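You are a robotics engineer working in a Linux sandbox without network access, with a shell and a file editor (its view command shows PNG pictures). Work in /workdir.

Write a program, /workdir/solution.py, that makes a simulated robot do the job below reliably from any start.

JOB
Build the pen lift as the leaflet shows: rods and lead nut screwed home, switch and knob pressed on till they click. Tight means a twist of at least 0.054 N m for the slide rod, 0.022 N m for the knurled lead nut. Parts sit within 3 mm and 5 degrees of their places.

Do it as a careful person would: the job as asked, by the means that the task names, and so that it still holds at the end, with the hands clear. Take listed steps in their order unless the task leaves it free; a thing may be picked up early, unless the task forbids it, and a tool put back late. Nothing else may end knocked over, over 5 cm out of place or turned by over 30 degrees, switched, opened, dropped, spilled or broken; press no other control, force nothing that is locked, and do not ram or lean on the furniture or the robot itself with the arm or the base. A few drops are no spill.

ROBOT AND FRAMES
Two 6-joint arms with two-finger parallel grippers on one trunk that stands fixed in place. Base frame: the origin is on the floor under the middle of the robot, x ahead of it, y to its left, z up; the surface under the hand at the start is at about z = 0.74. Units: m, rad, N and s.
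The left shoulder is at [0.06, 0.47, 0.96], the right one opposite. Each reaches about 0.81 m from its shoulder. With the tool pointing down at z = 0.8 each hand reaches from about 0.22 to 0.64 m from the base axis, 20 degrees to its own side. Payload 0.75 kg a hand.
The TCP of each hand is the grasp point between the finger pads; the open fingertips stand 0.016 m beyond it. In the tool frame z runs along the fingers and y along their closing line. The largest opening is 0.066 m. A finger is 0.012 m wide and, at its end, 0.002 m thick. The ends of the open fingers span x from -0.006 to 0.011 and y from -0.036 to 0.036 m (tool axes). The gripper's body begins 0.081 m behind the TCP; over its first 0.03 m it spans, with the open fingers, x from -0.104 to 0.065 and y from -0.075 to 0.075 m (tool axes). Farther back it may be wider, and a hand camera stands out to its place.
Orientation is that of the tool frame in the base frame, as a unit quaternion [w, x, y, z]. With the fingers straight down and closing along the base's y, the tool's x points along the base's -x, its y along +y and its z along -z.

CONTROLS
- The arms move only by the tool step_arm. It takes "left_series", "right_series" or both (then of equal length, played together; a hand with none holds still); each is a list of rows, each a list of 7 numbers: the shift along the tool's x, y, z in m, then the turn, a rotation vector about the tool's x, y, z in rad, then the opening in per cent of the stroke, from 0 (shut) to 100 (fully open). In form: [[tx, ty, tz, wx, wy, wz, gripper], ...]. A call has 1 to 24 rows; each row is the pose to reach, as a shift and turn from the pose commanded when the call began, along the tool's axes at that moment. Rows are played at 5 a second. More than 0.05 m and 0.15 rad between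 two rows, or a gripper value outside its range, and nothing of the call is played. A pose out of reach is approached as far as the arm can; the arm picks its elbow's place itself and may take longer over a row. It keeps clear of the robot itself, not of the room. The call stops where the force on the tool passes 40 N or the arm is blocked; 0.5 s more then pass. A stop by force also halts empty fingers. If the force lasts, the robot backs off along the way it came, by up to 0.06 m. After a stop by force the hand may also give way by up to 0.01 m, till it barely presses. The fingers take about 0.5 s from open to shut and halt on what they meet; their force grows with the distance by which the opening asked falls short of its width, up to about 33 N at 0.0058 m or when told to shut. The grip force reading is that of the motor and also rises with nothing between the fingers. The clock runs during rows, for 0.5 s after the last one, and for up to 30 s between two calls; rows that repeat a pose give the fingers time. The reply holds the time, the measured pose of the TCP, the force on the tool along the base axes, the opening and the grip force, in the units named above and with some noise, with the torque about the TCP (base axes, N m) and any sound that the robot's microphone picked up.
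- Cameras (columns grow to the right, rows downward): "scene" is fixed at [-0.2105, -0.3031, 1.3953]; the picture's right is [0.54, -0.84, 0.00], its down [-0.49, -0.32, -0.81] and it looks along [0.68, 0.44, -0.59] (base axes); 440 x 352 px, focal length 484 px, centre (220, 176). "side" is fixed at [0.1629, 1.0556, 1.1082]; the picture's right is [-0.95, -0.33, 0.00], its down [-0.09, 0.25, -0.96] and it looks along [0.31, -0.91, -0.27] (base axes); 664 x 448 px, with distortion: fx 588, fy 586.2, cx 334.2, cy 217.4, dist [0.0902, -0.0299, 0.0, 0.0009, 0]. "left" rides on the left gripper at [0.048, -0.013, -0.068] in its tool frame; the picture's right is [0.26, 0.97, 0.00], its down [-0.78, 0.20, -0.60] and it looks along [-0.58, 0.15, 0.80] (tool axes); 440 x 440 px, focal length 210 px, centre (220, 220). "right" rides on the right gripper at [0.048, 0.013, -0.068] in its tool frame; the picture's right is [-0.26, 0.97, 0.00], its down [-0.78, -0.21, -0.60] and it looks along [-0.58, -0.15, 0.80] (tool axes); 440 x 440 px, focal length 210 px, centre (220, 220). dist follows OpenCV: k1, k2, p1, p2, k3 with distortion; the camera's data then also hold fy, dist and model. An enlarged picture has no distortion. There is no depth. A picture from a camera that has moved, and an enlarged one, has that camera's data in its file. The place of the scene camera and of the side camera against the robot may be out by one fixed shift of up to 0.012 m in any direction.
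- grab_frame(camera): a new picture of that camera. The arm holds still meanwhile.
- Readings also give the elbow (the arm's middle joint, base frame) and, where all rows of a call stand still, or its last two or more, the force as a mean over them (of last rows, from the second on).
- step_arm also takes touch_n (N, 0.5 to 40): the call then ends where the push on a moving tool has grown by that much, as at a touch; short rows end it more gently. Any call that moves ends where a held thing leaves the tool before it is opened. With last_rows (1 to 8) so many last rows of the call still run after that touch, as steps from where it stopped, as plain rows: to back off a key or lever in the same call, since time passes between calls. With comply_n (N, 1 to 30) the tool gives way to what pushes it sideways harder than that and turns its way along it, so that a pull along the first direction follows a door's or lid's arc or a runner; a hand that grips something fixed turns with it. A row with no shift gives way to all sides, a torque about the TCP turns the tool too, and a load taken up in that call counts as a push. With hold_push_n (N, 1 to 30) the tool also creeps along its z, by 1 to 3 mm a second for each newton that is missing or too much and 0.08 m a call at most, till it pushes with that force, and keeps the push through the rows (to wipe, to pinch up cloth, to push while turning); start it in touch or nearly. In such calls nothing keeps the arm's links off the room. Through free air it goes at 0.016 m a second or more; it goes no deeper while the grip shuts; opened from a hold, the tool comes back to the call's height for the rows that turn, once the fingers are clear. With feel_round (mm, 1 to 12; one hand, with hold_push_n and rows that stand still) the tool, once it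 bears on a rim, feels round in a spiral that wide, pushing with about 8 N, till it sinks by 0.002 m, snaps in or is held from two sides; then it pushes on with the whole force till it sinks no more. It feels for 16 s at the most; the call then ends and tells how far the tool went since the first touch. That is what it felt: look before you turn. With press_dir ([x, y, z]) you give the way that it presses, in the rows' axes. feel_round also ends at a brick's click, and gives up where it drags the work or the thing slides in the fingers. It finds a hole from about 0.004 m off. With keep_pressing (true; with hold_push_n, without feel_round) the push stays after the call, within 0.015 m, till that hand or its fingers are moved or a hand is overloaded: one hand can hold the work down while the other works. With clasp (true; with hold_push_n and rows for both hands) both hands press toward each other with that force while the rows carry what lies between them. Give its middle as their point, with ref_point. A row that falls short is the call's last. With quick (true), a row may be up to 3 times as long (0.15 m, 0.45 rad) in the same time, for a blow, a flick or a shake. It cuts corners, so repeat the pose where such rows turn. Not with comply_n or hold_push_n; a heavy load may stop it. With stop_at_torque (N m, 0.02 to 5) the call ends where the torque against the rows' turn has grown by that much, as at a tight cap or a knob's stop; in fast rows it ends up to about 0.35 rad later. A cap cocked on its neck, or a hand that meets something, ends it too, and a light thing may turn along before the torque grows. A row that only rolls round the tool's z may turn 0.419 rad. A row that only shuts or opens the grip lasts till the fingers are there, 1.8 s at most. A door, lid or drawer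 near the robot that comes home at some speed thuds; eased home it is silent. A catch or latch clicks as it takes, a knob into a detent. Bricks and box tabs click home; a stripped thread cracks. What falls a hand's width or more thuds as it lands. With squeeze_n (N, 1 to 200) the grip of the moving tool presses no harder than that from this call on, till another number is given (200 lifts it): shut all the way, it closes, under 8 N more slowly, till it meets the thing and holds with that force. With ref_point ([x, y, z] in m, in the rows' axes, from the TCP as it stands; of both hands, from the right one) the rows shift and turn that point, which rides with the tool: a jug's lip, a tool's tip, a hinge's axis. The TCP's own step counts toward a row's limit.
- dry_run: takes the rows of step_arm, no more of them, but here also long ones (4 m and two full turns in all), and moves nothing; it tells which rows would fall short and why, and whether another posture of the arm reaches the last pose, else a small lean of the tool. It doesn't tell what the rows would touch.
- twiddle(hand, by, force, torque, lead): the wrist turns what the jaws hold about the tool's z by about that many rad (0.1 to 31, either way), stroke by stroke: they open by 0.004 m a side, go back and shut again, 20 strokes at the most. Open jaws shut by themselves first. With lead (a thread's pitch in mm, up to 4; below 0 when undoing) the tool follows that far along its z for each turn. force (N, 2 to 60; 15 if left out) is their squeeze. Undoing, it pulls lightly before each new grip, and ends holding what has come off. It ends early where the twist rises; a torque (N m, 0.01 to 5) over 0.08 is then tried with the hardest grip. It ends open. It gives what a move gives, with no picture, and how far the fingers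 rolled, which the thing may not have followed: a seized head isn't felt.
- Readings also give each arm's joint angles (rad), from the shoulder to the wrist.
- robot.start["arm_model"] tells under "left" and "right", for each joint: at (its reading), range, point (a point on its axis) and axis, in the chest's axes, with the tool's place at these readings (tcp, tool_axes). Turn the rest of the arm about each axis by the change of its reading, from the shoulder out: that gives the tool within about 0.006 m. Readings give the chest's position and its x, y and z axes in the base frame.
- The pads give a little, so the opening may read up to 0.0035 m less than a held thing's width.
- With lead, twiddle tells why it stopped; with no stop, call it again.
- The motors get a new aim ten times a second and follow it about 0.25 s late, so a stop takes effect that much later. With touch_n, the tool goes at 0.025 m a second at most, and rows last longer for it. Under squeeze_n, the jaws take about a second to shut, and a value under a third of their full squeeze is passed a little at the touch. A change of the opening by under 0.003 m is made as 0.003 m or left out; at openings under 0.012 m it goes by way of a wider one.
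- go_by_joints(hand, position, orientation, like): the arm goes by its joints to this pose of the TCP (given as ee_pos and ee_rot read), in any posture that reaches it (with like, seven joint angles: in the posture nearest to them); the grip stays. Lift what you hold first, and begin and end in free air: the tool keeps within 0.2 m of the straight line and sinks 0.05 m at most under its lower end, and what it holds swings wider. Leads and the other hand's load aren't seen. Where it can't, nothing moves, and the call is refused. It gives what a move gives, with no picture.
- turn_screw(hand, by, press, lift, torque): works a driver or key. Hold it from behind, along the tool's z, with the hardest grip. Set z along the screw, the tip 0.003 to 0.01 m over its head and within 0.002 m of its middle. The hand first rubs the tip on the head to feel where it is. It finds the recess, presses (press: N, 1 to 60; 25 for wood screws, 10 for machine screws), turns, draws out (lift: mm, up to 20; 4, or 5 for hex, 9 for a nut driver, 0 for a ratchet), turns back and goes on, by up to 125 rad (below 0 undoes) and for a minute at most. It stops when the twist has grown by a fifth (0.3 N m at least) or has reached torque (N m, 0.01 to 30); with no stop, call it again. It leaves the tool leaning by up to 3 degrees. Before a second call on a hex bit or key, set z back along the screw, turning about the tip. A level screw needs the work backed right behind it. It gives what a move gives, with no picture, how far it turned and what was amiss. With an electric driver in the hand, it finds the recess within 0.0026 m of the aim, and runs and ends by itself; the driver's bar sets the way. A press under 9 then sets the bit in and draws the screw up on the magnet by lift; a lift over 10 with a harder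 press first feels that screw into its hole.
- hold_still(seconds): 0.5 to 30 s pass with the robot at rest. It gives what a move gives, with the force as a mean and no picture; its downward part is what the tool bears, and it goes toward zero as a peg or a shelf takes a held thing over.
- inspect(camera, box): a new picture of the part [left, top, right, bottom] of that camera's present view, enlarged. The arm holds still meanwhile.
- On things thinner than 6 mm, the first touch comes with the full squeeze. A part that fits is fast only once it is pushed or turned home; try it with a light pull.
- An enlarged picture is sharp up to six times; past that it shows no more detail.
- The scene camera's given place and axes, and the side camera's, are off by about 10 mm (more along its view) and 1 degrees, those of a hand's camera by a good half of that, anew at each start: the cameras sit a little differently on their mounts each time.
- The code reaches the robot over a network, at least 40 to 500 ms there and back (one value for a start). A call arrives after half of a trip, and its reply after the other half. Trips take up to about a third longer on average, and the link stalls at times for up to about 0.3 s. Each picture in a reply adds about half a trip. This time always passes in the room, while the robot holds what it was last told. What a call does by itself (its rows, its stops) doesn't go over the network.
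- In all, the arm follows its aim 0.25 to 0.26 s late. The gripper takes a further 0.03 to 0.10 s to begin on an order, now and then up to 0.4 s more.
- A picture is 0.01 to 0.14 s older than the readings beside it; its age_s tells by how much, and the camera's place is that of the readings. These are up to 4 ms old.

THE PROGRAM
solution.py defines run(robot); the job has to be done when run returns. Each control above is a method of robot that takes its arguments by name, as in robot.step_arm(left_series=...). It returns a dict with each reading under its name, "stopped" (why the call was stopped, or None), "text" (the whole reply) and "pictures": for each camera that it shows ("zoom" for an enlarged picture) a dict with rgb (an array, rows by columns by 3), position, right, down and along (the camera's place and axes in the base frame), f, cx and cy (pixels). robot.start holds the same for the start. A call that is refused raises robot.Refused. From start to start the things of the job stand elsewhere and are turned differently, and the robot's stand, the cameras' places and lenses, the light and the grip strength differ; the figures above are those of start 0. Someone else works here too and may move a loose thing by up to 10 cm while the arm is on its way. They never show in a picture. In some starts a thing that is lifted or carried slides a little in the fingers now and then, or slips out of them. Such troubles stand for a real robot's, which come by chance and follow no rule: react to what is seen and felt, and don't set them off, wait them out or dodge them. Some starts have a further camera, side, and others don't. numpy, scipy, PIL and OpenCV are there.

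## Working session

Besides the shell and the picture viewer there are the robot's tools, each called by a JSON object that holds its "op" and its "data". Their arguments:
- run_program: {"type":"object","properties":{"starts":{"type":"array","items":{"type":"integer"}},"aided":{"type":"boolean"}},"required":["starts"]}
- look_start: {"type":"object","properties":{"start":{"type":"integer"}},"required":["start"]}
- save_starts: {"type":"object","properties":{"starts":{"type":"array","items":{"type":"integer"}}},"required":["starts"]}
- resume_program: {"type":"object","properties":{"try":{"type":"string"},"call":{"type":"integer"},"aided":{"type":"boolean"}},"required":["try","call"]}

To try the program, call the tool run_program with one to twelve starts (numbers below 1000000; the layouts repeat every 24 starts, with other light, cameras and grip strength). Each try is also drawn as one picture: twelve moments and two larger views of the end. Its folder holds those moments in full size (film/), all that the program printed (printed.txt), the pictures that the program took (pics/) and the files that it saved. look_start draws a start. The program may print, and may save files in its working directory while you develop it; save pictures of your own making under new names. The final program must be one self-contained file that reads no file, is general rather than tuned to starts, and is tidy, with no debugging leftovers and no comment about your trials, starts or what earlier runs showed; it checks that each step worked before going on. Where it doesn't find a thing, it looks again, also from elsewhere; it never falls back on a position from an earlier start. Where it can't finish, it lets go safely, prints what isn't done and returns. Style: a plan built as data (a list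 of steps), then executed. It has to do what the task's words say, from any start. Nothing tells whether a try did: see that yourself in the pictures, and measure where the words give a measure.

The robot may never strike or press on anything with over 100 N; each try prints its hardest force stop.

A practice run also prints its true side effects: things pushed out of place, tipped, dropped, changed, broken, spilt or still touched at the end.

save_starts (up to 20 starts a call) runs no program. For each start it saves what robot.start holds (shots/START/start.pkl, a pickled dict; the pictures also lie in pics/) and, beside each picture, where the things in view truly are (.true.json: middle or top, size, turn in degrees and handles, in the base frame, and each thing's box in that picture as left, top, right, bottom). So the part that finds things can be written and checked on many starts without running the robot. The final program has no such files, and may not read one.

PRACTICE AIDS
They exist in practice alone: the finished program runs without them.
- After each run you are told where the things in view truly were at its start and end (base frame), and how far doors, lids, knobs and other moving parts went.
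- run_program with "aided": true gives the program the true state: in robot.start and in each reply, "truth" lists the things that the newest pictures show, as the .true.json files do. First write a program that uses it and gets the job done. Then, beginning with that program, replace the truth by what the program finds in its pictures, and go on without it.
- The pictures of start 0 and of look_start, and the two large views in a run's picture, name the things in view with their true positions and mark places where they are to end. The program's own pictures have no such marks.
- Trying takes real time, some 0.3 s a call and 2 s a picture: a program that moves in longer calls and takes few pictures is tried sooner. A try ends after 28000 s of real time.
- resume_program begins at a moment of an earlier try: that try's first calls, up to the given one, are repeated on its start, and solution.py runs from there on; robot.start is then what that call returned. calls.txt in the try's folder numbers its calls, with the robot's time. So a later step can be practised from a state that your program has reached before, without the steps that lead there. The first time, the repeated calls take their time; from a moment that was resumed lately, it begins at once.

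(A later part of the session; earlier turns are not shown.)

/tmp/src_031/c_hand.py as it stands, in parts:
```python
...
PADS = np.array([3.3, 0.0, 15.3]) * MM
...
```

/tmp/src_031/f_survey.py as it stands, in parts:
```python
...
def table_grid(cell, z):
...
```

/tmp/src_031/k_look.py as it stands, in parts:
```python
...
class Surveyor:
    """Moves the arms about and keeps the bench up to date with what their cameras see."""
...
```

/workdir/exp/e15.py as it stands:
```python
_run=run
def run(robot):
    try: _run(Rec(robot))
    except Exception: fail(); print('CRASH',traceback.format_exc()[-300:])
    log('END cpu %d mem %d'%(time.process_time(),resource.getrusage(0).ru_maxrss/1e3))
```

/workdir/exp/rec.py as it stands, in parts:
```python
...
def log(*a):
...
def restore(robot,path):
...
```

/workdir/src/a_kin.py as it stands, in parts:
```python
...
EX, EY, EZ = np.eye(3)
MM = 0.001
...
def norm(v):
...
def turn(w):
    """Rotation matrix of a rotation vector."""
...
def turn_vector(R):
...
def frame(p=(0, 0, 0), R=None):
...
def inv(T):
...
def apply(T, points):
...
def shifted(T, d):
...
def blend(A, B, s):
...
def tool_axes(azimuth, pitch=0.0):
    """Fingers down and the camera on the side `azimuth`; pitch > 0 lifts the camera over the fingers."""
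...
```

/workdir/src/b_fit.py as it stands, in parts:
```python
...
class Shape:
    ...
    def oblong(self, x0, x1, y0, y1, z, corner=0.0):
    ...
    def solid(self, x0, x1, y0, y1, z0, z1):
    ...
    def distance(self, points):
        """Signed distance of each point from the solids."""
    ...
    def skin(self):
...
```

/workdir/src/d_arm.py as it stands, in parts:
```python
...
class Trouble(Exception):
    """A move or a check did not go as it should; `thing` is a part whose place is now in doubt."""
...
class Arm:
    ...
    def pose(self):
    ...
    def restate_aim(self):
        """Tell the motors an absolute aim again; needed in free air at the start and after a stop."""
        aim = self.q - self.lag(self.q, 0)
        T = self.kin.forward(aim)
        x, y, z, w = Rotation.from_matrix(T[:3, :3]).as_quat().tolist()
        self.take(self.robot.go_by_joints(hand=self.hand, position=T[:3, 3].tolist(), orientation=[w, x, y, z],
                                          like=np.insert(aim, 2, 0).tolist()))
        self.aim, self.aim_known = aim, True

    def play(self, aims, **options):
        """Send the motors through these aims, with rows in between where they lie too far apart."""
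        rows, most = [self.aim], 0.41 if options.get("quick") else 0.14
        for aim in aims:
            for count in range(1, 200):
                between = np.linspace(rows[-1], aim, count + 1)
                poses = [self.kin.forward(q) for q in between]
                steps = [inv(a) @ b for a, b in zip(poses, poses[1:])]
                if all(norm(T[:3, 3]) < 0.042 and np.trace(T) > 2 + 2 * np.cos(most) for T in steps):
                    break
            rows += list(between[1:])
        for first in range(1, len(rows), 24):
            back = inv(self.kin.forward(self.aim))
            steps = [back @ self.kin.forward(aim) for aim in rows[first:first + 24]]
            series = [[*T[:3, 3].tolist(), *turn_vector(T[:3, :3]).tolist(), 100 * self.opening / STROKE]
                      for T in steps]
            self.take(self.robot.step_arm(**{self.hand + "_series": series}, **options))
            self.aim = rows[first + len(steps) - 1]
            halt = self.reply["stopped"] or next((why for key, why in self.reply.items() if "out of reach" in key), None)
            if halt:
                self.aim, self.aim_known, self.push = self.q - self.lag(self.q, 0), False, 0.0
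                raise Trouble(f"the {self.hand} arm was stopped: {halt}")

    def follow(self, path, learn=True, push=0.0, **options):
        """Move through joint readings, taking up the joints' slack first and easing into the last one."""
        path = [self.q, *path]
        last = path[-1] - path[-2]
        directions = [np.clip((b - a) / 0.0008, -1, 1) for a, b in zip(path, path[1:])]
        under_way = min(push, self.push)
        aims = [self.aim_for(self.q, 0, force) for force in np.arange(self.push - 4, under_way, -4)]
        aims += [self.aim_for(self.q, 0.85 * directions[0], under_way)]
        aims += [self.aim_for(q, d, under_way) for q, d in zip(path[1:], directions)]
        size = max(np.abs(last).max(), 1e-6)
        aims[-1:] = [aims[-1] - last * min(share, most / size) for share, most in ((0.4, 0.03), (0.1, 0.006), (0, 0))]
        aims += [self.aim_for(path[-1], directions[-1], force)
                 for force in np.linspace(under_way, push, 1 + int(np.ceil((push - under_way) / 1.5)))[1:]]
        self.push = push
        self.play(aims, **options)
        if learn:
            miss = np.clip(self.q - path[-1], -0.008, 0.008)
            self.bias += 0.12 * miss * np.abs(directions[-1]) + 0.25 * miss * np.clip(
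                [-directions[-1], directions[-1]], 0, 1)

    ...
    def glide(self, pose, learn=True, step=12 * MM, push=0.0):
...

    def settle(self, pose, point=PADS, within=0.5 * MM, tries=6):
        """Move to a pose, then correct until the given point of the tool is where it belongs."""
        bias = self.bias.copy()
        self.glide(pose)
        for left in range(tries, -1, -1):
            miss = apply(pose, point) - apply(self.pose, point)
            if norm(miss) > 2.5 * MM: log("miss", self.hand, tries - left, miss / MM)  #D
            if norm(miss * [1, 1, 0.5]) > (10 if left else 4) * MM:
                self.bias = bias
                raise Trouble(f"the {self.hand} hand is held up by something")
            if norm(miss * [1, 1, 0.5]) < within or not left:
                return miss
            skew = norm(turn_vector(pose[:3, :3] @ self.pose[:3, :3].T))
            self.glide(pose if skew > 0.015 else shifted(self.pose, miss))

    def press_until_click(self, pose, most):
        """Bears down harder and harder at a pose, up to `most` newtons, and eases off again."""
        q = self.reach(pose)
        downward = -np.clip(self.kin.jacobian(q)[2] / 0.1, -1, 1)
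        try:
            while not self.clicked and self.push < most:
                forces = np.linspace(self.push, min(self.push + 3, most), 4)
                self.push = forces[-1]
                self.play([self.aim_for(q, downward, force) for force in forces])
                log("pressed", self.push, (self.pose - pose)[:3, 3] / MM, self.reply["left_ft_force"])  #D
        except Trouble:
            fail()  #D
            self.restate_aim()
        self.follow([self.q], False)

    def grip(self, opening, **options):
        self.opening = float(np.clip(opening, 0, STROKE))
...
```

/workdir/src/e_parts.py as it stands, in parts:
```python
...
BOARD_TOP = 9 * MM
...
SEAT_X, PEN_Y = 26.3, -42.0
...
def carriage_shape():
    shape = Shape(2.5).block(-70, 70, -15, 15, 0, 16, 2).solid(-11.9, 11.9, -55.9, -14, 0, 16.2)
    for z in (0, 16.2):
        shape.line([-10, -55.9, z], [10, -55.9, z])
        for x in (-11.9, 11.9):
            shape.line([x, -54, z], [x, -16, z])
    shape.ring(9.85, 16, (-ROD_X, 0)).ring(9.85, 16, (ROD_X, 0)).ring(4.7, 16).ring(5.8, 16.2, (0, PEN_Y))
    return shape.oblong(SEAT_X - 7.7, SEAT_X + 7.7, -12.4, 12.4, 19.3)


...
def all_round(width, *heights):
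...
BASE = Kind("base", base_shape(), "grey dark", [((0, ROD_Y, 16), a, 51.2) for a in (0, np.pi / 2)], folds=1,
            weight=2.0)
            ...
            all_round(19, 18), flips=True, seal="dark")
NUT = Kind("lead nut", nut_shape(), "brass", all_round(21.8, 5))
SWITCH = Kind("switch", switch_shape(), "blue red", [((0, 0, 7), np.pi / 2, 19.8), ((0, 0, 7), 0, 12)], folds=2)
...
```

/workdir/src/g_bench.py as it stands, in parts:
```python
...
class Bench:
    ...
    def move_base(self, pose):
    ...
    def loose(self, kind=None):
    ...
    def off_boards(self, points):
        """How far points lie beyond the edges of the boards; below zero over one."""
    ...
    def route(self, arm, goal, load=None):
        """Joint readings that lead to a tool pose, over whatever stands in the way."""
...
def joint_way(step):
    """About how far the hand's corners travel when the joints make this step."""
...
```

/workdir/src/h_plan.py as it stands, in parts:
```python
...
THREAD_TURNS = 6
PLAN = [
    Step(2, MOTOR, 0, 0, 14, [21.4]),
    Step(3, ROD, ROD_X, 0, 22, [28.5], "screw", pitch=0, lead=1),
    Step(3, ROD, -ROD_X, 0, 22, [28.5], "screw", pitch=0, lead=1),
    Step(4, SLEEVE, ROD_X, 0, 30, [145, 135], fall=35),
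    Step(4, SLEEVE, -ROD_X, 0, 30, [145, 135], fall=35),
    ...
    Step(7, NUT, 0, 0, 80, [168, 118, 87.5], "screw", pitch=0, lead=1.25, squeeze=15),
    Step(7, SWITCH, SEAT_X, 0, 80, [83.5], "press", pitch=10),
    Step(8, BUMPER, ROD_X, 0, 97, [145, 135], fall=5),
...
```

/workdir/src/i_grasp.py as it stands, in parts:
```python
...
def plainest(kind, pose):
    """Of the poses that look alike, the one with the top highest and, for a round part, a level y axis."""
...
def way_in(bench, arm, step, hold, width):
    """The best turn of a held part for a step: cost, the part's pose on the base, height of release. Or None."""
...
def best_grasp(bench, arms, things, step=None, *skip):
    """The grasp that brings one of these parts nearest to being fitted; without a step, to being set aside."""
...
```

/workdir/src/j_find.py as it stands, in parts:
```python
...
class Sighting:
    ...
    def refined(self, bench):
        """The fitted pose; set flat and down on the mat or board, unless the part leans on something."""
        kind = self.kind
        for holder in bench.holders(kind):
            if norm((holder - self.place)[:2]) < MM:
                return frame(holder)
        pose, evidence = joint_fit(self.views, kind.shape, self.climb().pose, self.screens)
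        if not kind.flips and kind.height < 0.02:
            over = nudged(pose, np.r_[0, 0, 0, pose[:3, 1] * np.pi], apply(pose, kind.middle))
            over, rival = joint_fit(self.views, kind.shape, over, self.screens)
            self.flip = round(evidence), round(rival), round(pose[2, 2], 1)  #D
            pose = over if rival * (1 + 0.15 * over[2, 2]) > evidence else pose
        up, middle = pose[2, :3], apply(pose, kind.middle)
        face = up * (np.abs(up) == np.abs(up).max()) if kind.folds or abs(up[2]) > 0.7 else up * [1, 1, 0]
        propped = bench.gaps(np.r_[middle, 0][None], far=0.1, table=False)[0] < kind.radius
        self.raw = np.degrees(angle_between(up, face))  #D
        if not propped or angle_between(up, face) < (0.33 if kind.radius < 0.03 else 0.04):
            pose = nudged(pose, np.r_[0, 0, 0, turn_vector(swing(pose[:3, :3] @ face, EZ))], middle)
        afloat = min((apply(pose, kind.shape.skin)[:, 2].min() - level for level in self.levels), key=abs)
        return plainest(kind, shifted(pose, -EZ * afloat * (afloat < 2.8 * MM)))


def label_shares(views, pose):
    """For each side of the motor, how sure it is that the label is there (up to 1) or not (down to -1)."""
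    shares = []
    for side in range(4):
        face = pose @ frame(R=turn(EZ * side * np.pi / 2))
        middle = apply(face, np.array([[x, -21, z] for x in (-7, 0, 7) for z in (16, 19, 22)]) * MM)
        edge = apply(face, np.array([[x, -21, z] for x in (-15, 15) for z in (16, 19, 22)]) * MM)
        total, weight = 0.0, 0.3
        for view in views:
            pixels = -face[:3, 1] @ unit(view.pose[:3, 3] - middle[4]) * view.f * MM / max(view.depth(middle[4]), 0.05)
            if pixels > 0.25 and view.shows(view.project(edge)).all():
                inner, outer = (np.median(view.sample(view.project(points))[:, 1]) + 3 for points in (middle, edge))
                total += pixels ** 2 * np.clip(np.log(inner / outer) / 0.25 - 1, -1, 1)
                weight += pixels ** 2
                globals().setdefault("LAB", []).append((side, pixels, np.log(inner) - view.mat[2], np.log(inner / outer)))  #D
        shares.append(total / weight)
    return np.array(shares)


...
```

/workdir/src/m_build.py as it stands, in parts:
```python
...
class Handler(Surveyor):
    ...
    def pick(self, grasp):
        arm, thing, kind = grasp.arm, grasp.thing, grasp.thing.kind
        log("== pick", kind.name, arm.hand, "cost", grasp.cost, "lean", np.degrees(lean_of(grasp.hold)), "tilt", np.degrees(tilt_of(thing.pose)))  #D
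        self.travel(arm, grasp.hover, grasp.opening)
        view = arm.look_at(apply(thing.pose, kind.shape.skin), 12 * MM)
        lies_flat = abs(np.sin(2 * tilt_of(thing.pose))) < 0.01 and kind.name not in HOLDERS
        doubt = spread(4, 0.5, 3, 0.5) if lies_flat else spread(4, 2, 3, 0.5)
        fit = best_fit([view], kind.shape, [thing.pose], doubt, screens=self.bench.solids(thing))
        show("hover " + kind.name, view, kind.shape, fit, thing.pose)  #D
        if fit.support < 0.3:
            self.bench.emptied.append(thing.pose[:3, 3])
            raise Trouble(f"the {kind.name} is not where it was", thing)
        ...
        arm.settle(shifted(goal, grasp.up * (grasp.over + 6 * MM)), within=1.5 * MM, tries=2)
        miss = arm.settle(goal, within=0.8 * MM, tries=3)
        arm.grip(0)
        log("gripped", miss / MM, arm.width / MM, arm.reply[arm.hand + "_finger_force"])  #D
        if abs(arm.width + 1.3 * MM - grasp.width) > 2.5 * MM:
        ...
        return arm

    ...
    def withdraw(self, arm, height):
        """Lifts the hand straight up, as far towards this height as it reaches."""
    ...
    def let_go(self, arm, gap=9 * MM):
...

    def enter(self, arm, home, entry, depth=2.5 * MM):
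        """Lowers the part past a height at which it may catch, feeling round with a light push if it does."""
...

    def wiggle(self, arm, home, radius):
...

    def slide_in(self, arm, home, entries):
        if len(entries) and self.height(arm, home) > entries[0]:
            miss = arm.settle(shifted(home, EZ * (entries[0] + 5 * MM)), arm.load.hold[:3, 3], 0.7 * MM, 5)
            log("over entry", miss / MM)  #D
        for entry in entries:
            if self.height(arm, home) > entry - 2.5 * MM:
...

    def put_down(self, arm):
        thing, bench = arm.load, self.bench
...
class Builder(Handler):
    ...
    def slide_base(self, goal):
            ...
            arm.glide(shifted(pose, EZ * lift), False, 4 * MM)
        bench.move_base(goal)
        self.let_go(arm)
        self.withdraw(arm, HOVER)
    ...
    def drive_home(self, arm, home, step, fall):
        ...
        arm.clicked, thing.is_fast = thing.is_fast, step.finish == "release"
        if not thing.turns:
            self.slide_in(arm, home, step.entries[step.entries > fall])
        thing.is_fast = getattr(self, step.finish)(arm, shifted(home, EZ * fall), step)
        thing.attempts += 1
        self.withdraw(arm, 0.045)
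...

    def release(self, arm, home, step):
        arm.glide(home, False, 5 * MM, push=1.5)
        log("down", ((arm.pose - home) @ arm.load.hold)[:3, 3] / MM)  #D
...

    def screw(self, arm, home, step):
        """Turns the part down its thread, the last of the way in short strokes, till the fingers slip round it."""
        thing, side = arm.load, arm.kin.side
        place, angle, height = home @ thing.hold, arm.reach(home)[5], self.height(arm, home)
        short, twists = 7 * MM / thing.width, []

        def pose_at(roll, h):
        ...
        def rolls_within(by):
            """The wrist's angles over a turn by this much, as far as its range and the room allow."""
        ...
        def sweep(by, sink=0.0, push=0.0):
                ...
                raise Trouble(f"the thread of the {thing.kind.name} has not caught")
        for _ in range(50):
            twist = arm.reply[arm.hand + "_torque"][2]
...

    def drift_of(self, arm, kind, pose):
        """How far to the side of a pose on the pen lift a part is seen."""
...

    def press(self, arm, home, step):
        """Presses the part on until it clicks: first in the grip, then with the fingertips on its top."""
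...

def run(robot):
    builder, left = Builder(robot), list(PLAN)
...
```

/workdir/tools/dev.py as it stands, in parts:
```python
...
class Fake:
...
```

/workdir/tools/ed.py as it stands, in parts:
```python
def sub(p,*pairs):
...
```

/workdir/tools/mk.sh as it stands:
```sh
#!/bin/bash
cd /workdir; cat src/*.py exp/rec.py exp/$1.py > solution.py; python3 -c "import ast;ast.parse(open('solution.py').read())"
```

```bash
cd /workdir; for r in runs/03[12]*; do echo -n "$(grep -B1 -A1 "snap" $r/log.txt | grep pressed | awk '{print $4}' | tr '\n' ' ')/ $(grep -c pressed $r/log.txt);  "; done; python3 - <<'E'
import sys; sys.path.insert(0,'tools')
from ed import sub
sub('d_arm.py',
('''            for count in range(1, 200):''','''                poses = [self.kin'''),
'''            for count in range(1, 200):
                pace = np.minimum(np.minimum(np.arange(count) + 1, count - np.arange(count)) / 3, 1)
                if np.abs(aim - rows[-1])[:3].max() > 0.22 * pace.sum():
                    continue
                between = rows[-1] + np.outer(np.r_[0, np.cumsum(pace)] / pace.sum(), aim - rows[-1])
''',
'''"""Send the motors through these aims, with rows in between where they lie too far apart."""''',
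'''"""Sends the motors through these aims; between distant ones they speed up and slow down gently."""''',
('    def settle(','    def press_until_click'),
'''    def settle(self, pose, point=PADS, within=0.5 * MM, tries=6):
        """Moves to a pose and corrects until the given point of the tool is where it belongs.

        Joints that stick jump over small corrections; then the hand backs off and comes in again.
        """
        def miss():
            return apply(pose, point) - apply(self.pose, point)

        def check(limit):
            if norm(miss() * [1, 1, 0.5]) > limit:
                self.bias = bias
                raise Trouble(f"the {self.hand} hand is held up by something")

        bias, back = self.bias.copy(), blend(pose, self.pose, 12 * MM / max(norm(miss()), 12 * MM))
        self.glide(pose)
        first = miss()
        for _ in range(tries):
            check(10 * MM)
            if norm(miss() * [1, 1, 0.5]) > within:
                skew = norm(turn_vector(pose[:3, :3] @ self.pose[:3, :3].T))
                self.glide(pose if skew > 0.015 else shifted(self.pose, miss()))
        if norm(miss()) > 2.3 * within and norm((back - pose)[:3, 3]) > 5 * MM:
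            log("back off", first / MM, miss() / MM)  #D
            self.bias = bias
            self.glide(back, False)
            self.glide(shifted(pose, first), False)
            log("came in", miss() / MM)  #D
        check(4 * MM)
        return miss()  #D

''',
'''"""Tell the motors an''','''"""Tells the motors an''',
'''"""Move through joint readings''','''"""Moves through joint readings''')
sub('e_parts.py',
'''    return shape.oblong(SEAT_X - 7.7, SEAT_X + 7.7, -12.4, 12.4, 19.3)''',
'''    shape.solid(SEAT_X - 7.5, SEAT_X + 7.5, -12.2, 12.2, 16, 19.1)
    return shape.oblong(SEAT_X - 7.7, SEAT_X + 7.7, -12.4, 12.4, 19.3)''',
'all_round(21.8, 5)','all_round(21.8, 6)')
sub('h_plan.py','[83.5], "press", pitch=10','[83.5], "snap", pitch=10')
sub('j_find.py',
('''        afloat = min((apply(pose''','''def label_shares'''),
'''        skin = apply(pose, kind.shape.skin)
        afloat = min((skin[:, 2].min() - level for level in self.levels), key=abs)
        over_board = skin[bench.off_boards(skin) < -4 * MM, 2].min(initial=np.inf) - self.level - BOARD_TOP
        return plainest(kind, shifted(pose, -EZ * min(afloat * (afloat < 2.8 * MM), over_board)))


''')
sub('m_build.py',
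'''        miss = arm.settle(goal, within=0.8 * MM, tries=3)
''','''        miss = \\  #D
        arm.settle(goal, within=0.8 * MM, tries=3)
''' if False else '''        arm.settle(goal, within=0.8 * MM, tries=3)
        miss = apply(goal, PADS) - apply(arm.pose, PADS)  #D
''',
('    def slide_in(','    def put_down'),
'''    def slide_in(self, arm, home, entries, ends_on_thread=False):
        if len(entries) and self.height(arm, home) > entries[0]:
            miss = arm.settle(shifted(home, EZ * (entries[0] + 5 * MM)), arm.load.hold[:3, 3], 0.7 * MM, 5)
            log("over entry", miss / MM)  #D
        for entry in entries:
            if self.height(arm, home) > entry - 2.5 * MM:
                self.enter(arm, home, entry, (-3.5 if ends_on_thread and entry == entries[-1] else 2.5) * MM)

''',
'''            miss = arm.settle(shifted(home, EZ * (entries[0] + 5 * MM)), arm.load.hold[:3, 3], 0.7 * MM, 5)
            log("over entry", miss / MM)  #D
''','''            arm.settle(shifted(home, EZ * (entries[0] + 5 * MM)), arm.load.hold[:3, 3], 0.7 * MM, 5)
            log("over entry", (((home - arm.pose) @ arm.load.hold)[:3, 3] + EZ * (entries[0] + 5 * MM)) / MM)  #D
''',
'def enter(self, arm, home, entry, depth=2.5 * MM):','def enter(self, arm, home, entry, depth):',
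'''        bench.move_base(goal)
''','''        bench.bare |= BASE.shape.distance(apply(inv(bench.base.pose), table_grid(bench.CELL, bench.level))
                                          .reshape(-1, 3)).reshape(bench.bare.shape) < 0.012
        bench.move_base(goal)
''',
'''        if not thing.turns:
            self.slide_in(arm, home, step.entries[step.entries > fall])
        thing.is_fast = getattr(self, step.finish)(arm, shifted(home, EZ * fall), step)
''','''        entries = step.entries[step.entries > fall] - fall
        thing.is_fast = getattr(self, step.finish)(arm, shifted(home, EZ * fall), entries, step)
''',
'''    def release(self, arm, home, step):
''','''    def release(self, arm, home, entries, step):
        """Slides the part down as far as the hand has room, and lets go."""
        self.slide_in(arm, home, entries)
''',
'''    def screw(self, arm, home, step):''','''    def screw(self, arm, home, entries, step):''',
'''        thing, side = arm.load, arm.kin.side
''','''        thing, side = arm.load, arm.kin.side
        if not thing.turns:
            self.slide_in(arm, home, entries, ends_on_thread=True)
''',
('''        for _ in range(50):''','''    def drift_of'''),
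'''        for _ in range(60):
            arm.grip(thing.width + 7 * MM, squeeze_n=200)
            stroke = max(2 * np.pi * (THREAD_TURNS - 0.2 - thing.turns), short)
            if stroke == short and not twists or np.ptp(rolls_within(stroke)) < min(stroke, 2) - 0.05:
                thing.hold = thing.hold @ frame(EZ * (apply(inv(thing.hold), PADS) - thing.kind.pinches[0][0]))
                sweep(-6)
                at = shifted(place, EZ * max(THREAD_TURNS - thing.turns, 0) * step.lead)
                place, twists = shifted(place, self.drift_of(arm, thing.kind, at)), []
                arm.settle(pose_at(arm.q[5], height), within=0.8 * MM, tries=1)
            arm.grip(0, squeeze_n=step.squeeze)
            if abs(arm.width - thing.width) > 3 * MM:
                raise Trouble(f"the {thing.kind.name} is not between the fingers")
            sink = step.lead * (thing.turns < THREAD_TURNS)
            turns = sweep(stroke, sink)
            thing.turns, height = thing.turns + turns, height - turns * sink
            if stroke == short:
                twists.append(arm.reply[arm.hand + "_torque"][2])
            log("turned", thing.turns, ((arm.pose @ thing.hold)[:3, 3] - place[:3, 3]) / MM, arm.reply["left_torque"][2], 0.0)  #D
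            is_tight = thing.turns > THREAD_TURNS + 0.4 and len(twists) >= 5 and np.mean(twists[-5:]) > 0.075
            if is_tight or thing.turns > THREAD_TURNS + 1.8:
                break
        self.let_go(arm, 7 * MM)
        return is_tight

''',
('''    def press(self''','''def run('''),
'''    def snap(self, arm, home, entries, step):
        """Presses the part into a shallow pocket till it clicks; where it lands on the rim, tries next to it."""
        tip = arm.load.hold[:3, 3]
        for x, y in ((-0.3, 0), (-1.1, 0), (0.5, 0), (-0.3, 0.9), (-0.3, -0.9), (-1.9, 0), (1.3, 0)):
            if not arm.clicked:
                goal = aim = home @ frame([x * MM, y * MM, 0])
                arm.settle(shifted(goal, EZ * (entries[0] + 5 * MM)), tip, 0.7 * MM, 3)
                for height in (entries[0] + 3 * MM, entries[0] + MM, entries[0] - MM, 0):
                    arm.glide(shifted(aim, EZ * height), False)
                    aim = shifted(aim, 0.7 * (apply(goal, tip) - apply(arm.pose, tip)) * [1, 1, 0])
                    log("eased", x, y, (apply(arm.pose, tip) - apply(goal, tip)) / MM)  #D
                arm.press_until_click(shifted(goal, EZ * self.height(arm, goal)), 15)
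        if not arm.clicked:
            raise Trouble(f"the {step.kind.name} does not go in")
        self.let_go(arm)
        return True

    def press(self, arm, home, entries, step):
        """Presses the part on until it clicks: first in the grip, then with the fingertips on its top."""
        place = home @ arm.load.hold
        self.slide_in(arm, home, entries)
        arm.glide(home, False, 2 * MM, push=2.0)
        self.wiggle(arm, home, 2 * MM)
        height = self.height(arm, home)
        log("press from", height / MM)  #D
        arm.press_until_click(shifted(home, EZ * height), 12)
        self.let_go(arm)
        if not arm.clicked:
            self.withdraw(arm, 0.02)
            R = tool_axes(np.arctan2(arm.pose[0, 1], -arm.pose[1, 1]))
            top = frame(place[:3, 3] + EZ * (step.kind.height + height) - R @ PADS, R)
            arm.grip(9.5 * MM)
            arm.settle(shifted(top, EZ * 6 * MM), within=0.8 * MM)
            arm.glide(top, False, 2 * MM, push=2.0)
            arm.press_until_click(shifted(top, EZ * (arm.pose - top)[2, 3]), 27)
        return arm.clicked


''')
E
grep -n "def skin" -A14 src/b_fit.py; grep -n "def distance" -A14 src/b_fit.py
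```

```text
5.00 8.00 8.00 11.00 / 5;  23.00 26.00 8.00 11.00 / 15;  5.00 8.00 11.00 12.00 / 6;  8.00 11.00 5.00 8.00 / 9;  8.00 11.00 8.00 11.00 / 6;  5.00 8.00 8.00 11.00 / 5;  5.00 5.00 8.00 / 3;  8.00 11.00 / 3;  / 11;  5.00 8.00 5.00 8.00 / 4;  / 10;  8.00 11.00 8.00 11.00 / 6;  8.00 11.00 8.00 11.00 / 6;  8.00 11.00 8.00 11.00 / 6;  8.00 11.00 8.00 11.00 / 6;  5.00 5.00 8.00 / 3;  194:    def skins(self):
195-        """Points spread over the surface of each solid."""
196-        skins = [box_skin(block[:3], block[3:], 7 * MM) for block in self.blocks]
197-        for x, y, r, z0, z1 in self.drums:
198-            skins.append(np.array([[x, y, z] + r * heading(a) for z in np.linspace(z0, z1, 2 + int((z1 - z0) / 0.012))
199-                                   for a in np.linspace(0, 2 * np.pi, 4 * int(1 + r / 0.004), endpoint=False)]))
200-        return skins
201-
202-    @cached_property
203:    def skin(self):
204-        return np.vstack(self.skins)
205-
206-
207-def box_skin(low, high, step):
208-    grid = np.stack(np.meshgrid(*[np.linspace(a, b, 2 + int((b - a) / step)) for a, b in zip(low, high)]), -1)
209-    return grid[np.any((grid == low) | (grid == high), axis=-1)]
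210-
211-
212-def visible_edges(view, shape, pose, screens=()):
213-    """Indices, places, pixels and picture normals of the edge points that the view shows."""
214-    eye = view.pose[:3, 3]
215-    local, keep = shape.outline_from(apply(inv(pose), eye))
216-    points = apply(pose, local)
217-    uv = view.project(points)
185:    def distance(self, points):
186-        """Signed distance of each point from the solids."""
187-        p = points[:, None]
188-        beyond = [np.maximum(self.blocks[:, :3] - p, p - self.blocks[:, 3:]),
189-                  np.stack([np.linalg.norm(p[..., :2] - self.drums[:, :2], axis=2) - self.drums[:, 2],
190-                            np.maximum(self.drums[:, 3] - p[..., 2], p[..., 2] - self.drums[:, 4])], -1)]
191-        return np.hstack([np.linalg.norm(np.maximum(b, 0), axis=2) + np.minimum(b.max(2), 0) for b in beyond]).min(1)
192-
193-    @cached_property
194-    def skins(self):
195-        """Points spread over the surface of each solid."""
196-        skins = [box_skin(block[:3], block[3:], 7 * MM) for block in self.blocks]
197-        for x, y, r, z0, z1 in self.drums:
198-            skins.append(np.array([[x, y, z] + r * heading(a) for z in np.linspace(z0, z1, 2 + int((z1 - z0) / 0.012))
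199-                                   for a in np.linspace(0, 2 * np.pi, 4 * int(1 + r / 0.004), endpoint=False)]))
```

```bash
cd /workdir; python3 - <<'E'
import sys; sys.path.insert(0,'tools')
from ed import sub
sub('d_arm.py','''        return miss()  #D
''','')
E
cat > exp/e17.py <<'E'
DROPS={121:{'pen':.5},127:{'knob':1,'pen':.35},105:{'slide rod':.5},109:{'bridge':.6,'red bearing':1,'pen':1},111:{'weight':1},112:{'slide rod':.9,'stop sleeve':1},113:{'bumper':1,'knob':.7},119:{'motor':.5,'switch':.7,'lead nut':.7}}
_move=Surveyor.move
def move(self,arm,goal):
    D=DROPS.get(int(os.getcwd().split('start')[-1]),{})
    import inspect
    if arm.load and arm.load.kind.name in D and inspect.stack()[2].function=='line_up':
        s=D.pop(arm.load.kind.name); P=np.array([arm.q,*self.bench.route(arm,goal,arm.load)])
        w=np.r_[0,np.cumsum([joint_way(d) for d in np.diff(P,axis=0)])]; k=int(np.searchsorted(w,s*w[-1]*.999))
        arm.follow([*P[1:k],np.array([np.interp(s*w[-1]*.999,w,c) for c in P.T])])
        arm.grip(arm.width+.015); arm.grip(0); log('DROPPED',arm.load.kind.name,(arm.pose@arm.load.hold)[:3,3]/MM)
        raise Trouble('test drop')
    _move(self,arm,goal)
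Surveyor.move=move
_print=print
def print(*a):
    if not str(a[0]).startswith('Step') or 'Step 13' in a[0]: _print(str(a[0])[:110])
E
cat exp/e15.py >> exp/e17.py; tools/mk.sh e17; cat > /tmp/t.py <<'E'
exec(open('/workdir/tools/dev.py').read())
B=restore(Fake(None),f'/workdir/runs/032_start122/state_9.pkl'); b=B.bench
for s in PLAN[9:11]:
    g=best_grasp(b,B.arms,b.loose(s.kind),s); print(g.cost)
B=restore(Fake(None),f'/workdir/runs/032_start122/state_8.pkl'); b=B.bench
hold=frame(PADS+EZ*.006,turn(EX*np.pi)); print(way_in(b,B.left,PLAN[8],hold,.0204))
class R:
    def step_arm(s,**k): print(np.array(k['left_series'])[:,:3].T*1000); raise SystemExit
B.left.robot=R(); B.move(B.left,frame([.5,.45,.8],tool_axes(np.pi)))
E
python3 /tmp/t.py
```

```text
0.46784751582379613
0.0038616440855359776
(np.float64(0.3052905949282221), array([[1.  , 0.  , 0.  , 0.  ],
       [0.  , 1.  , 0.  , 0.01],
       [0.  , 0.  , 1.  , 0.08],
       [0.  , 0.  , 0.  , 1.  ]]), np.float64(0.0))
[[  1.61  -2.16  -8.72 -15.94 -19.92 -20.57 -17.85 -11.74  -2.28   5.84  10.44  14.11  15.05]
 [ -0.39  10.69  33.46  68.97 105.76 143.45 181.63 219.91 257.91 282.89 295.24 304.38 306.65]
 [  9.5   16.16  29.09  47.47  64.56  80.29  94.63 107.56 119.07 125.96 129.18 131.47 132.03]]
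```

{"op": "run_program", "data": {"starts": [121,127,105,109,111,112,113,119]}}

```text
start 121: the program ran to its end; ended at 1882 s after 918 calls; force stops 0; side effects: none; picture: runs/033_start121/film.png
truly, at the start (base frame, m): pen lift base middle [0.424, 0.192, 0.755], turned -86.0 degrees; lead screw motor middle [0.659, 0.515, 0.817], turned 16.0 degrees; pen carriage middle [0.327, 0.399, 0.759], turned -92.0 degrees; stop sleeve middle [0.527, 0.448, 0.757], turned -16.0 degrees; linear bearing middle [0.452, 0.07, 0.754], turned 110.0 degrees; rubber bumper middle [0.558, 0.236, 0.745], turned -101.0 degrees; stop sleeve middle [0.399, 0.429, 0.766], turned -92.0 degrees; linear bearing middle [0.328, -0.16, 0.763], turned -135.0 degrees; rubber bumper middle [0.42, -0.05, 0.754], turned -90.0 degrees; top bridge middle [0.388, -0.227, 0.746], turned -174.0 degrees; red-sealed bearing middle [0.42, -0.106, 0.758], turned -90.0 degrees; plotter pen middle [0.4, 0.342, 0.803], turned -92.0 degrees; copper pen weight middle [0.57, -0.116, 0.747], turned 139.0 degrees; slide rod middle [0.466, 0.407, 0.81], turned -92.0 degrees; slide rod middle [0.464, 0.342, 0.81], turned -92.0 degrees; knurled lead nut middle [0.31, -0.05, 0.757], turned -76.0 degrees
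truly, at the end (base frame, m): pen lift base middle [0.422, 0.192, 0.755], turned -85.0 degrees; lead screw motor middle [0.432, 0.193, 0.831], turned -86.0 degrees; pen carriage middle [0.411, 0.192, 0.814], turned -86.0 degrees; stop sleeve middle [0.436, 0.141, 0.787], turned -22.0 degrees; linear bearing middle [0.436, 0.141, 0.823], turned -114.0 degrees; rubber bumper middle [0.436, 0.141, 0.842], turned -165.0 degrees; stop sleeve middle [0.428, 0.245, 0.787], turned 139.0 degrees; linear bearing middle [0.428, 0.245, 0.823], turned -65.0 degrees; rubber bumper middle [0.428, 0.245, 0.842], turned -38.0 degrees; top bridge middle [0.432, 0.193, 0.881], turned -85.0 degrees; red-sealed bearing middle [0.432, 0.193, 0.886], turned -73.0 degrees; plotter pen middle [0.39, 0.19, 0.812], turned 150.0 degrees; copper pen weight middle [0.389, 0.19, 0.833], turned 58.0 degrees; slide rod middle [0.436, 0.141, 0.824], turned 81.0 degrees; slide rod middle [0.428, 0.245, 0.824], turned 114.0 degrees; knurled lead nut middle [0.432, 0.193, 0.828], turned -127.0 degrees
Trying again: test drop.
Step 13: the weight is in place.

start 127: the program ran to its end; ended at 2272 s after 1086 calls; force stops 0; side effects: none; picture: runs/033_start127/film.png
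truly, at the start (base frame, m): pen lift base middle [0.49, 0.181, 0.755], turned -83.0 degrees; lead screw motor middle [0.604, 0.54, 0.817], turned -116.0 degrees; pen carriage middle [0.362, 0.417, 0.759], turned 73.0 degrees; stop sleeve middle [0.596, 0.231, 0.757], turned -43.0 degrees; linear bearing middle [0.558, -0.062, 0.763], turned -101.0 degrees; rubber bumper middle [0.59, 0.026, 0.745], turned 101.0 degrees; stop sleeve middle [0.437, 0.427, 0.766], turned -91.0 degrees; linear bearing middle [0.599, 0.089, 0.754], turned 109.0 degrees; rubber bumper middle [0.47, -0.05, 0.754], turned -90.0 degrees; top bridge middle [0.386, 0.01, 0.762], turned 113.0 degrees; red-sealed bearing middle [0.47, -0.106, 0.758], turned -90.0 degrees; plotter pen middle [0.44, 0.34, 0.803], turned -91.0 degrees; copper pen weight middle [0.659, -0.169, 0.747], turned -77.0 degrees; slide rod middle [0.505, 0.406, 0.81], turned -91.0 degrees; slide rod middle [0.504, 0.341, 0.81], turned -91.0 degrees; knurled lead nut middle [0.617, -0.12, 0.748], turned -111.0 degrees
truly, at the end (base frame, m): pen lift base middle [0.489, 0.181, 0.755], turned -84.0 degrees; lead screw motor middle [0.499, 0.182, 0.831], turned -84.0 degrees; pen carriage middle [0.478, 0.181, 0.814], turned -84.0 degrees; stop sleeve middle [0.492, 0.234, 0.787], turned -14.0 degrees; linear bearing middle [0.493, 0.234, 0.823], turned -51.0 degrees; rubber bumper middle [0.504, 0.131, 0.842], turned 8.0 degrees; stop sleeve middle [0.504, 0.131, 0.787], turned 81.0 degrees; linear bearing middle [0.504, 0.131, 0.823], turned -162.0 degrees; rubber bumper middle [0.493, 0.234, 0.842], turned -33.0 degrees; top bridge middle [0.499, 0.183, 0.881], turned -84.0 degrees; red-sealed bearing middle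 [0.499, 0.182, 0.886], turned 133.0 degrees; plotter pen middle [0.456, 0.178, 0.812], turned -159.0 degrees; copper pen weight middle [0.456, 0.179, 0.833], turned -172.0 degrees; slide rod middle [0.493, 0.234, 0.824], turned 118.0 degrees; slide rod middle [0.505, 0.131, 0.824], turned 106.0 degrees; knurled lead nut middle [0.499, 0.182, 0.828], turned 6.0 degrees
Trying again: the thread of the slide rod has not caught.
Trying again: the red bearing does not go in.
Trying again: test drop.
Trying again: test drop.
Step 13: the weight is in place.

start 105: the program ran to its end; ended at 1231 s after 597 calls; force stops 0; side effects: none; picture: runs/033_start105/film.png
truly, at the start (base frame, m): pen lift base middle [0.436, 0.075, 0.755], turned -88.0 degrees; lead screw motor middle [0.62, 0.347, 0.817], turned -149.0 degrees; pen carriage middle [0.337, 0.292, 0.759], turned -90.0 degrees; stop sleeve middle [0.563, 0.279, 0.757], turned -19.0 degrees; linear bearing middle [0.624, -0.225, 0.754], turned -15.0 degrees; rubber bumper middle [0.313, 0.168, 0.745], turned 30.0 degrees; stop sleeve middle [0.408, 0.325, 0.766], turned -90.0 degrees; linear bearing middle [0.588, -0.335, 0.754], turned -73.0 degrees; rubber bumper middle [0.42, -0.15, 0.754], turned -90.0 degrees; top bridge middle [0.372, -0.134, 0.759], turned -95.0 degrees; red-sealed bearing middle [0.42, -0.206, 0.758], turned -90.0 degrees; plotter pen middle [0.412, 0.238, 0.803], turned -90.0 degrees; copper pen weight middle [0.3, -0.104, 0.756], turned 110.0 degrees; slide rod middle [0.476, 0.305, 0.81], turned -90.0 degrees; slide rod middle [0.476, 0.24, 0.81], turned -90.0 degrees; knurled lead nut middle [0.433, -0.267, 0.757], turned -25.0 degrees
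truly, at the end (base frame, m): pen lift base middle [0.414, 0.103, 0.755], turned -89.0 degrees; lead screw motor middle [0.423, 0.104, 0.831], turned -89.0 degrees; pen carriage middle [0.337, 0.293, 0.759], turned -90.0 degrees; stop sleeve middle [0.563, 0.279, 0.757], turned -19.0 degrees; linear bearing middle [0.624, -0.225, 0.754], turned -15.0 degrees; rubber bumper middle [0.313, 0.168, 0.745], turned 30.0 degrees; stop sleeve middle [0.408, 0.326, 0.766], turned -90.0 degrees; linear bearing middle [0.588, -0.335, 0.754], turned -73.0 degrees; rubber bumper middle [0.42, -0.15, 0.754], turned -90.0 degrees; top bridge middle [0.372, -0.134, 0.759], turned -95.0 degrees; red-sealed bearing middle [0.42, -0.206, 0.758], turned -90.0 degrees; plotter pen middle [0.412, 0.239, 0.803], turned -90.0 degrees; copper pen weight middle [0.3, -0.104, 0.756], turned 110.0 degrees; slide rod middle [0.422, 0.156, 0.824], turned 17.0 degrees; slide rod middle [0.425, 0.052, 0.824], turned 94.0 degrees; knurled lead nut middle [0.433, -0.267, 0.757], turned -25.0 degrees
Trying again: test drop.
Trying again: there is no room to take the slide rod.
Trying again: there is no room to take the slide rod.
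Trying again: there is no room to take the slide rod.
Trying again: there is no room to take the slide rod.
Trying again: there is no room to take the slide rod.
Trying again: the slide rod does not go in.
Trying again: the slide rod does not go in.
Trying again: the slide rod does not go in.
Trying again: the slide rod does not go in.
Trying again: the slide rod does not go in.
Stopping: it takes too many moves. Not fitted: slide rod, stop sleeve, stop sleeve, carriage, linear bearing,

start 109: the program ran to its end; ended at 2000 s after 1032 calls; force stops 0; side effects: none; picture: runs/033_start109/film.png
truly, at the start (base frame, m): pen lift base middle [0.44, 0.171, 0.755], turned -90.0 degrees; lead screw motor middle [0.538, 0.321, 0.817], turned -111.0 degrees; pen carriage middle [0.323, 0.394, 0.759], turned -85.0 degrees; stop sleeve middle [0.334, 0.266, 0.757], turned -18.0 degrees; linear bearing middle [0.558, 0.068, 0.754], turned 147.0 degrees; rubber bumper middle [0.295, -0.108, 0.754], turned 109.0 degrees; stop sleeve middle [0.39, 0.432, 0.766], turned -85.0 degrees; linear bearing middle [0.422, 0.06, 0.754], turned -108.0 degrees; rubber bumper middle [0.42, -0.05, 0.754], turned -90.0 degrees; top bridge middle [0.337, 0.027, 0.759], turned -74.0 degrees; red-sealed bearing middle [0.42, -0.106, 0.758], turned -90.0 degrees; plotter pen middle [0.401, 0.346, 0.803], turned -85.0 degrees; copper pen weight middle [0.609, -0.105, 0.747], turned -94.0 degrees; slide rod middle [0.46, 0.417, 0.81], turned -85.0 degrees; slide rod middle [0.465, 0.353, 0.81], turned -85.0 degrees; knurled lead nut middle [0.543, 0.221, 0.748], turned -139.0 degrees
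truly, at the end (base frame, m): pen lift base middle [0.437, 0.172, 0.755], turned -90.0 degrees; lead screw motor middle [0.447, 0.172, 0.831], turned -90.0 degrees; pen carriage middle [0.427, 0.172, 0.814], turned -89.0 degrees; stop sleeve middle [0.447, 0.224, 0.787], turned -124.0 degrees; linear bearing middle [0.447, 0.224, 0.823], turned -179.0 degrees; rubber bumper middle [0.446, 0.224, 0.842], turned -179.0 degrees; stop sleeve middle [0.448, 0.12, 0.787], turned 71.0 degrees; linear bearing middle [0.447, 0.12, 0.823], turned -77.0 degrees; rubber bumper middle [0.447, 0.12, 0.842], turned -24.0 degrees; top bridge middle [0.447, 0.172, 0.881], turned -90.0 degrees; red-sealed bearing middle [0.447, 0.172, 0.886], turned -163.0 degrees; plotter pen middle [0.405, 0.172, 0.812], turned -76.0 degrees; copper pen weight middle [0.405, 0.171, 0.833], turned -169.0 degrees; slide rod middle [0.447, 0.12, 0.824], turned 97.0 degrees; slide rod middle [0.447, 0.224, 0.824], turned 120.0 degrees; knurled lead nut middle [0.447, 0.172, 0.828], turned -127.0 degrees
Trying again: test drop.
Trying again: test drop.
Trying again: test drop.
Trying again: the left arm has no free way.
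Step 13: the weight is in place.

start 111: the program ran to its end; ended at 2743 s after 1260 calls; force stops 0; side effects: none; picture: runs/033_start111/film.png
truly, at the start (base frame, m): pen lift base middle [0.467, 0.213, 0.755], turned -85.0 degrees; lead screw motor middle [0.471, 0.619, 0.817], turned -135.0 degrees; pen carriage middle [0.402, 0.441, 0.759], turned -90.0 degrees; stop sleeve middle [0.59, 0.315, 0.757], turned -123.0 degrees; linear bearing middle [0.311, 0.178, 0.754], turned 26.0 degrees; rubber bumper middle [0.566, 0.03, 0.751], turned -15.0 degrees; stop sleeve middle [0.473, 0.473, 0.766], turned -90.0 degrees; linear bearing middle [0.611, 0.262, 0.754], turned -68.0 degrees; rubber bumper middle [0.471, -0.001, 0.754], turned -90.0 degrees; top bridge middle [0.417, 0.006, 0.76], turned 17.0 degrees; red-sealed bearing middle [0.47, -0.056, 0.758], turned -90.0 degrees; plotter pen middle [0.476, 0.386, 0.803], turned -90.0 degrees; copper pen weight middle [0.461, -0.164, 0.747], turned 16.0 degrees; slide rod middle [0.541, 0.453, 0.81], turned -90.0 degrees; slide rod middle [0.54, 0.388, 0.81], turned -90.0 degrees; knurled lead nut middle [0.598, 0.156, 0.748], turned 157.0 degrees
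truly, at the end (base frame, m): pen lift base middle [0.465, 0.213, 0.755], turned -84.0 degrees; lead screw motor middle [0.475, 0.214, 0.831], turned -85.0 degrees; pen carriage middle [0.454, 0.211, 0.814], turned -84.0 degrees; stop sleeve middle [0.469, 0.266, 0.787], turned -109.0 degrees; linear bearing middle [0.48, 0.162, 0.822], turned 96.0 degrees; rubber bumper middle [0.469, 0.265, 0.842], turned -76.0 degrees; stop sleeve middle [0.48, 0.162, 0.787], turned 67.0 degrees; linear bearing middle [0.469, 0.265, 0.822], turned -46.0 degrees; rubber bumper middle [0.48, 0.162, 0.842], turned 177.0 degrees; top bridge middle [0.475, 0.214, 0.881], turned 96.0 degrees; red-sealed bearing middle [0.475, 0.214, 0.886], turned 18.0 degrees; plotter pen middle [0.433, 0.209, 0.812], turned -174.0 degrees; copper pen weight middle [0.433, 0.237, 0.761], turned 87.0 degrees; slide rod middle [0.48, 0.162, 0.824], turned 95.0 degrees; slide rod middle [0.469, 0.265, 0.824], turned 118.0 degrees; knurled lead nut middle [0.475, 0.214, 0.828], turned 129.0 degrees
Trying again: test drop.
Trying again: there is no room to take the weight.
Trying again: there is no room to take the weight.
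Trying again: there is no room to take the weight.
Trying again: there is no room to take the weight.
Trying again: there is no room to take the weight.
Trying again: there is no room to take the weight.
Trying again: there is no room to take the weight.
Trying again: there is no room to take the weight.
Trying again: there is no room to take the weight.
Trying again: there is no room to take the weight.
Trying again: there is no room to take the weight.
Trying again: there is no room to take the weight.
Stopping: there is no room to take the weight. Not fitted: weight.

start 112: the program ran to its end; ended at 929 s after 433 calls; force stops 0; side effects: none; picture: runs/033_start112/film.png
truly, at the start (base frame, m): pen lift base middle [0.476, 0.131, 0.755], turned -98.0 degrees; lead screw motor middle [0.593, 0.327, 0.817], turned -2.0 degrees; pen carriage middle [0.387, 0.342, 0.759], turned -90.0 degrees; stop sleeve middle [0.593, 0.518, 0.757], turned -4.0 degrees; linear bearing middle [0.596, 0.165, 0.754], turned -20.0 degrees; rubber bumper middle [0.466, -0.316, 0.745], turned -33.0 degrees; stop sleeve middle [0.458, 0.375, 0.766], turned -90.0 degrees; linear bearing middle [0.501, -0.191, 0.763], turned -142.0 degrees; rubber bumper middle [0.47, -0.1, 0.754], turned -90.0 degrees; top bridge middle [0.595, -0.19, 0.751], turned 123.0 degrees; red-sealed bearing middle [0.47, -0.156, 0.758], turned -90.0 degrees; plotter pen middle [0.462, 0.288, 0.803], turned -90.0 degrees; copper pen weight middle [0.444, -0.023, 0.756], turned -131.0 degrees; slide rod middle [0.526, 0.355, 0.81], turned -90.0 degrees; slide rod middle [0.526, 0.29, 0.81], turned -90.0 degrees; knurled lead nut middle [0.608, -0.319, 0.748], turned -78.0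 degrees
truly, at the end (base frame, m): pen lift base middle [0.476, 0.13, 0.755], turned -98.0 degrees; lead screw motor middle [0.486, 0.129, 0.831], turned -98.0 degrees; pen carriage middle [0.388, 0.342, 0.759], turned -90.0 degrees; stop sleeve middle [0.593, 0.518, 0.757], turned -4.0 degrees; linear bearing middle [0.596, 0.165, 0.754], turned -20.0 degrees; rubber bumper middle [0.466, -0.316, 0.745], turned -33.0 degrees; stop sleeve middle [0.458, 0.375, 0.766], turned -90.0 degrees; linear bearing middle [0.501, -0.191, 0.763], turned -142.0 degrees; rubber bumper middle [0.47, -0.1, 0.754], turned -90.0 degrees; top bridge middle [0.595, -0.19, 0.751], turned 123.0 degrees; red-sealed bearing middle [0.47, -0.156, 0.758], turned -90.0 degrees; plotter pen middle [0.462, 0.288, 0.803], turned -90.0 degrees; copper pen weight middle [0.444, -0.023, 0.756], turned -131.0 degrees; slide rod middle [0.459, 0.057, 0.77], turned 50.0 degrees; slide rod middle [0.478, 0.078, 0.824], turned 77.0 degrees; knurled lead nut middle [0.608, -0.319, 0.748], turned -78.0 degrees
Trying again: test drop.
Stopping: no slide rod is to be found. Not fitted: slide rod, stop sleeve, stop sleeve, carriage, linear beari

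start 113: the program ran to its end; ended at 2168 s after 1116 calls; force stops 0; side effects: none; picture: runs/033_start113/film.png
truly, at the start (base frame, m): pen lift base middle [0.476, 0.131, 0.755], turned -90.0 degrees; lead screw motor middle [0.49, 0.446, 0.826], turned 2.0 degrees; pen carriage middle [0.369, 0.337, 0.759], turned -92.0 degrees; stop sleeve middle [0.453, 0.5, 0.757], turned -69.0 degrees; linear bearing middle [0.527, -0.157, 0.763], turned 113.0 degrees; rubber bumper middle [0.572, 0.071, 0.745], turned -9.0 degrees; stop sleeve middle [0.441, 0.368, 0.766], turned -92.0 degrees; linear bearing middle [0.629, -0.038, 0.754], turned -72.0 degrees; rubber bumper middle [0.47, -0.1, 0.754], turned -90.0 degrees; top bridge middle [0.428, -0.058, 0.761], turned -17.0 degrees; red-sealed bearing middle [0.47, -0.156, 0.758], turned -90.0 degrees; plotter pen middle [0.442, 0.281, 0.803], turned -92.0 degrees; copper pen weight middle [0.588, -0.168, 0.747], turned -40.0 degrees; slide rod middle [0.508, 0.346, 0.81], turned -92.0 degrees; slide rod middle [0.506, 0.281, 0.81], turned -92.0 degrees; knurled lead nut middle [0.393, -0.301, 0.748], turned 54.0 degrees
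truly, at the end (base frame, m): pen lift base middle [0.457, 0.143, 0.755], turned -89.0 degrees; lead screw motor middle [0.467, 0.143, 0.831], turned -89.0 degrees; pen carriage middle [0.447, 0.143, 0.814], turned -89.0 degrees; stop sleeve middle [0.466, 0.195, 0.787], turned 36.0 degrees; linear bearing middle [0.468, 0.091, 0.823], turned 147.0 degrees; rubber bumper middle [0.466, 0.195, 0.842], turned 77.0 degrees; stop sleeve middle [0.468, 0.091, 0.787], turned 69.0 degrees; linear bearing middle [0.466, 0.195, 0.823], turned 102.0 degrees; rubber bumper middle [0.468, 0.092, 0.842], turned 94.0 degrees; top bridge middle [0.467, 0.143, 0.881], turned -89.0 degrees; red-sealed bearing middle [0.467, 0.143, 0.886], turned -44.0 degrees; plotter pen middle [0.425, 0.143, 0.812], turned -180.0 degrees; copper pen weight middle [0.425, 0.143, 0.833], turned -12.0 degrees; slide rod middle [0.468, 0.091, 0.824], turned 91.0 degrees; slide rod middle [0.466, 0.195, 0.824], turned 90.0 degrees; knurled lead nut middle [0.467, 0.143, 0.828], turned -93.0 degrees
Trying again: test drop.
Trying again: test drop.
Step 13: the weight is in place.

start 119: the program ran to its end; ended at 646 s after 295 calls; force stops 0; side effects: none; picture: runs/033_start119/film.png
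truly, at the start (base frame, m): pen lift base middle [0.462, 0.27, 0.755], turned -100.0 degrees; lead screw motor middle [0.599, 0.626, 0.817], turned -80.0 degrees; pen carriage middle [0.351, 0.523, 0.759], turned 90.0 degrees; stop sleeve middle [0.524, 0.419, 0.766], turned -31.0 degrees; linear bearing middle [0.486, -0.108, 0.754], turned -18.0 degrees; rubber bumper middle [0.591, 0.418, 0.745], turned 114.0 degrees; stop sleeve middle [0.437, 0.538, 0.766], turned -89.0 degrees; linear bearing middle [0.505, 0.109, 0.763], turned -35.0 degrees; rubber bumper middle [0.47, 0.05, 0.754], turned -90.0 degrees; top bridge middle [0.38, -0.137, 0.751], turned 100.0 degrees; red-sealed bearing middle [0.47, -0.006, 0.758], turned -90.0 degrees; plotter pen middle [0.442, 0.451, 0.803], turned -89.0 degrees; copper pen weight middle [0.548, 0.125, 0.756], turned 122.0 degrees; slide rod middle [0.505, 0.519, 0.81], turned -89.0 degrees; slide rod middle [0.506, 0.454, 0.81], turned -89.0 degrees; knurled lead nut middle [0.269, 0.232, 0.748], turned 163.0 degrees
truly, at the end (base frame, m): pen lift base middle [0.462, 0.27, 0.755], turned -100.0 degrees; lead screw motor middle [0.463, 0.405, 0.77], turned -79.0 degrees; pen carriage middle [0.351, 0.523, 0.759], turned 90.0 degrees; stop sleeve middle [0.736, 0.694, 0.749], turned -160.0 degrees; linear bearing middle [0.486, -0.108, 0.754], turned -18.0 degrees; rubber bumper middle [0.591, 0.418, 0.745], turned 114.0 degrees; stop sleeve middle [0.437, 0.538, 0.766], turned -89.0 degrees; linear bearing middle [0.505, 0.109, 0.763], turned -35.0 degrees; rubber bumper middle [0.47, 0.05, 0.754], turned -90.0 degrees; top bridge middle [0.38, -0.137, 0.751], turned 100.0 degrees; red-sealed bearing middle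 [0.47, -0.006, 0.758], turned -90.0 degrees; plotter pen middle [0.442, 0.451, 0.803], turned -89.0 degrees; copper pen weight middle [0.548, 0.125, 0.756], turned 122.0 degrees; slide rod middle [0.505, 0.518, 0.81], turned -89.0 degrees; slide rod middle [0.506, 0.453, 0.81], turned -89.0 degrees; knurled lead nut middle [0.269, 0.232, 0.748], turned 163.0 degrees
Trying again: test drop.
Stopping: no motor is to be found. Not fitted: motor, slide rod, slide rod, stop sleeve, stop sleeve, carriage
```

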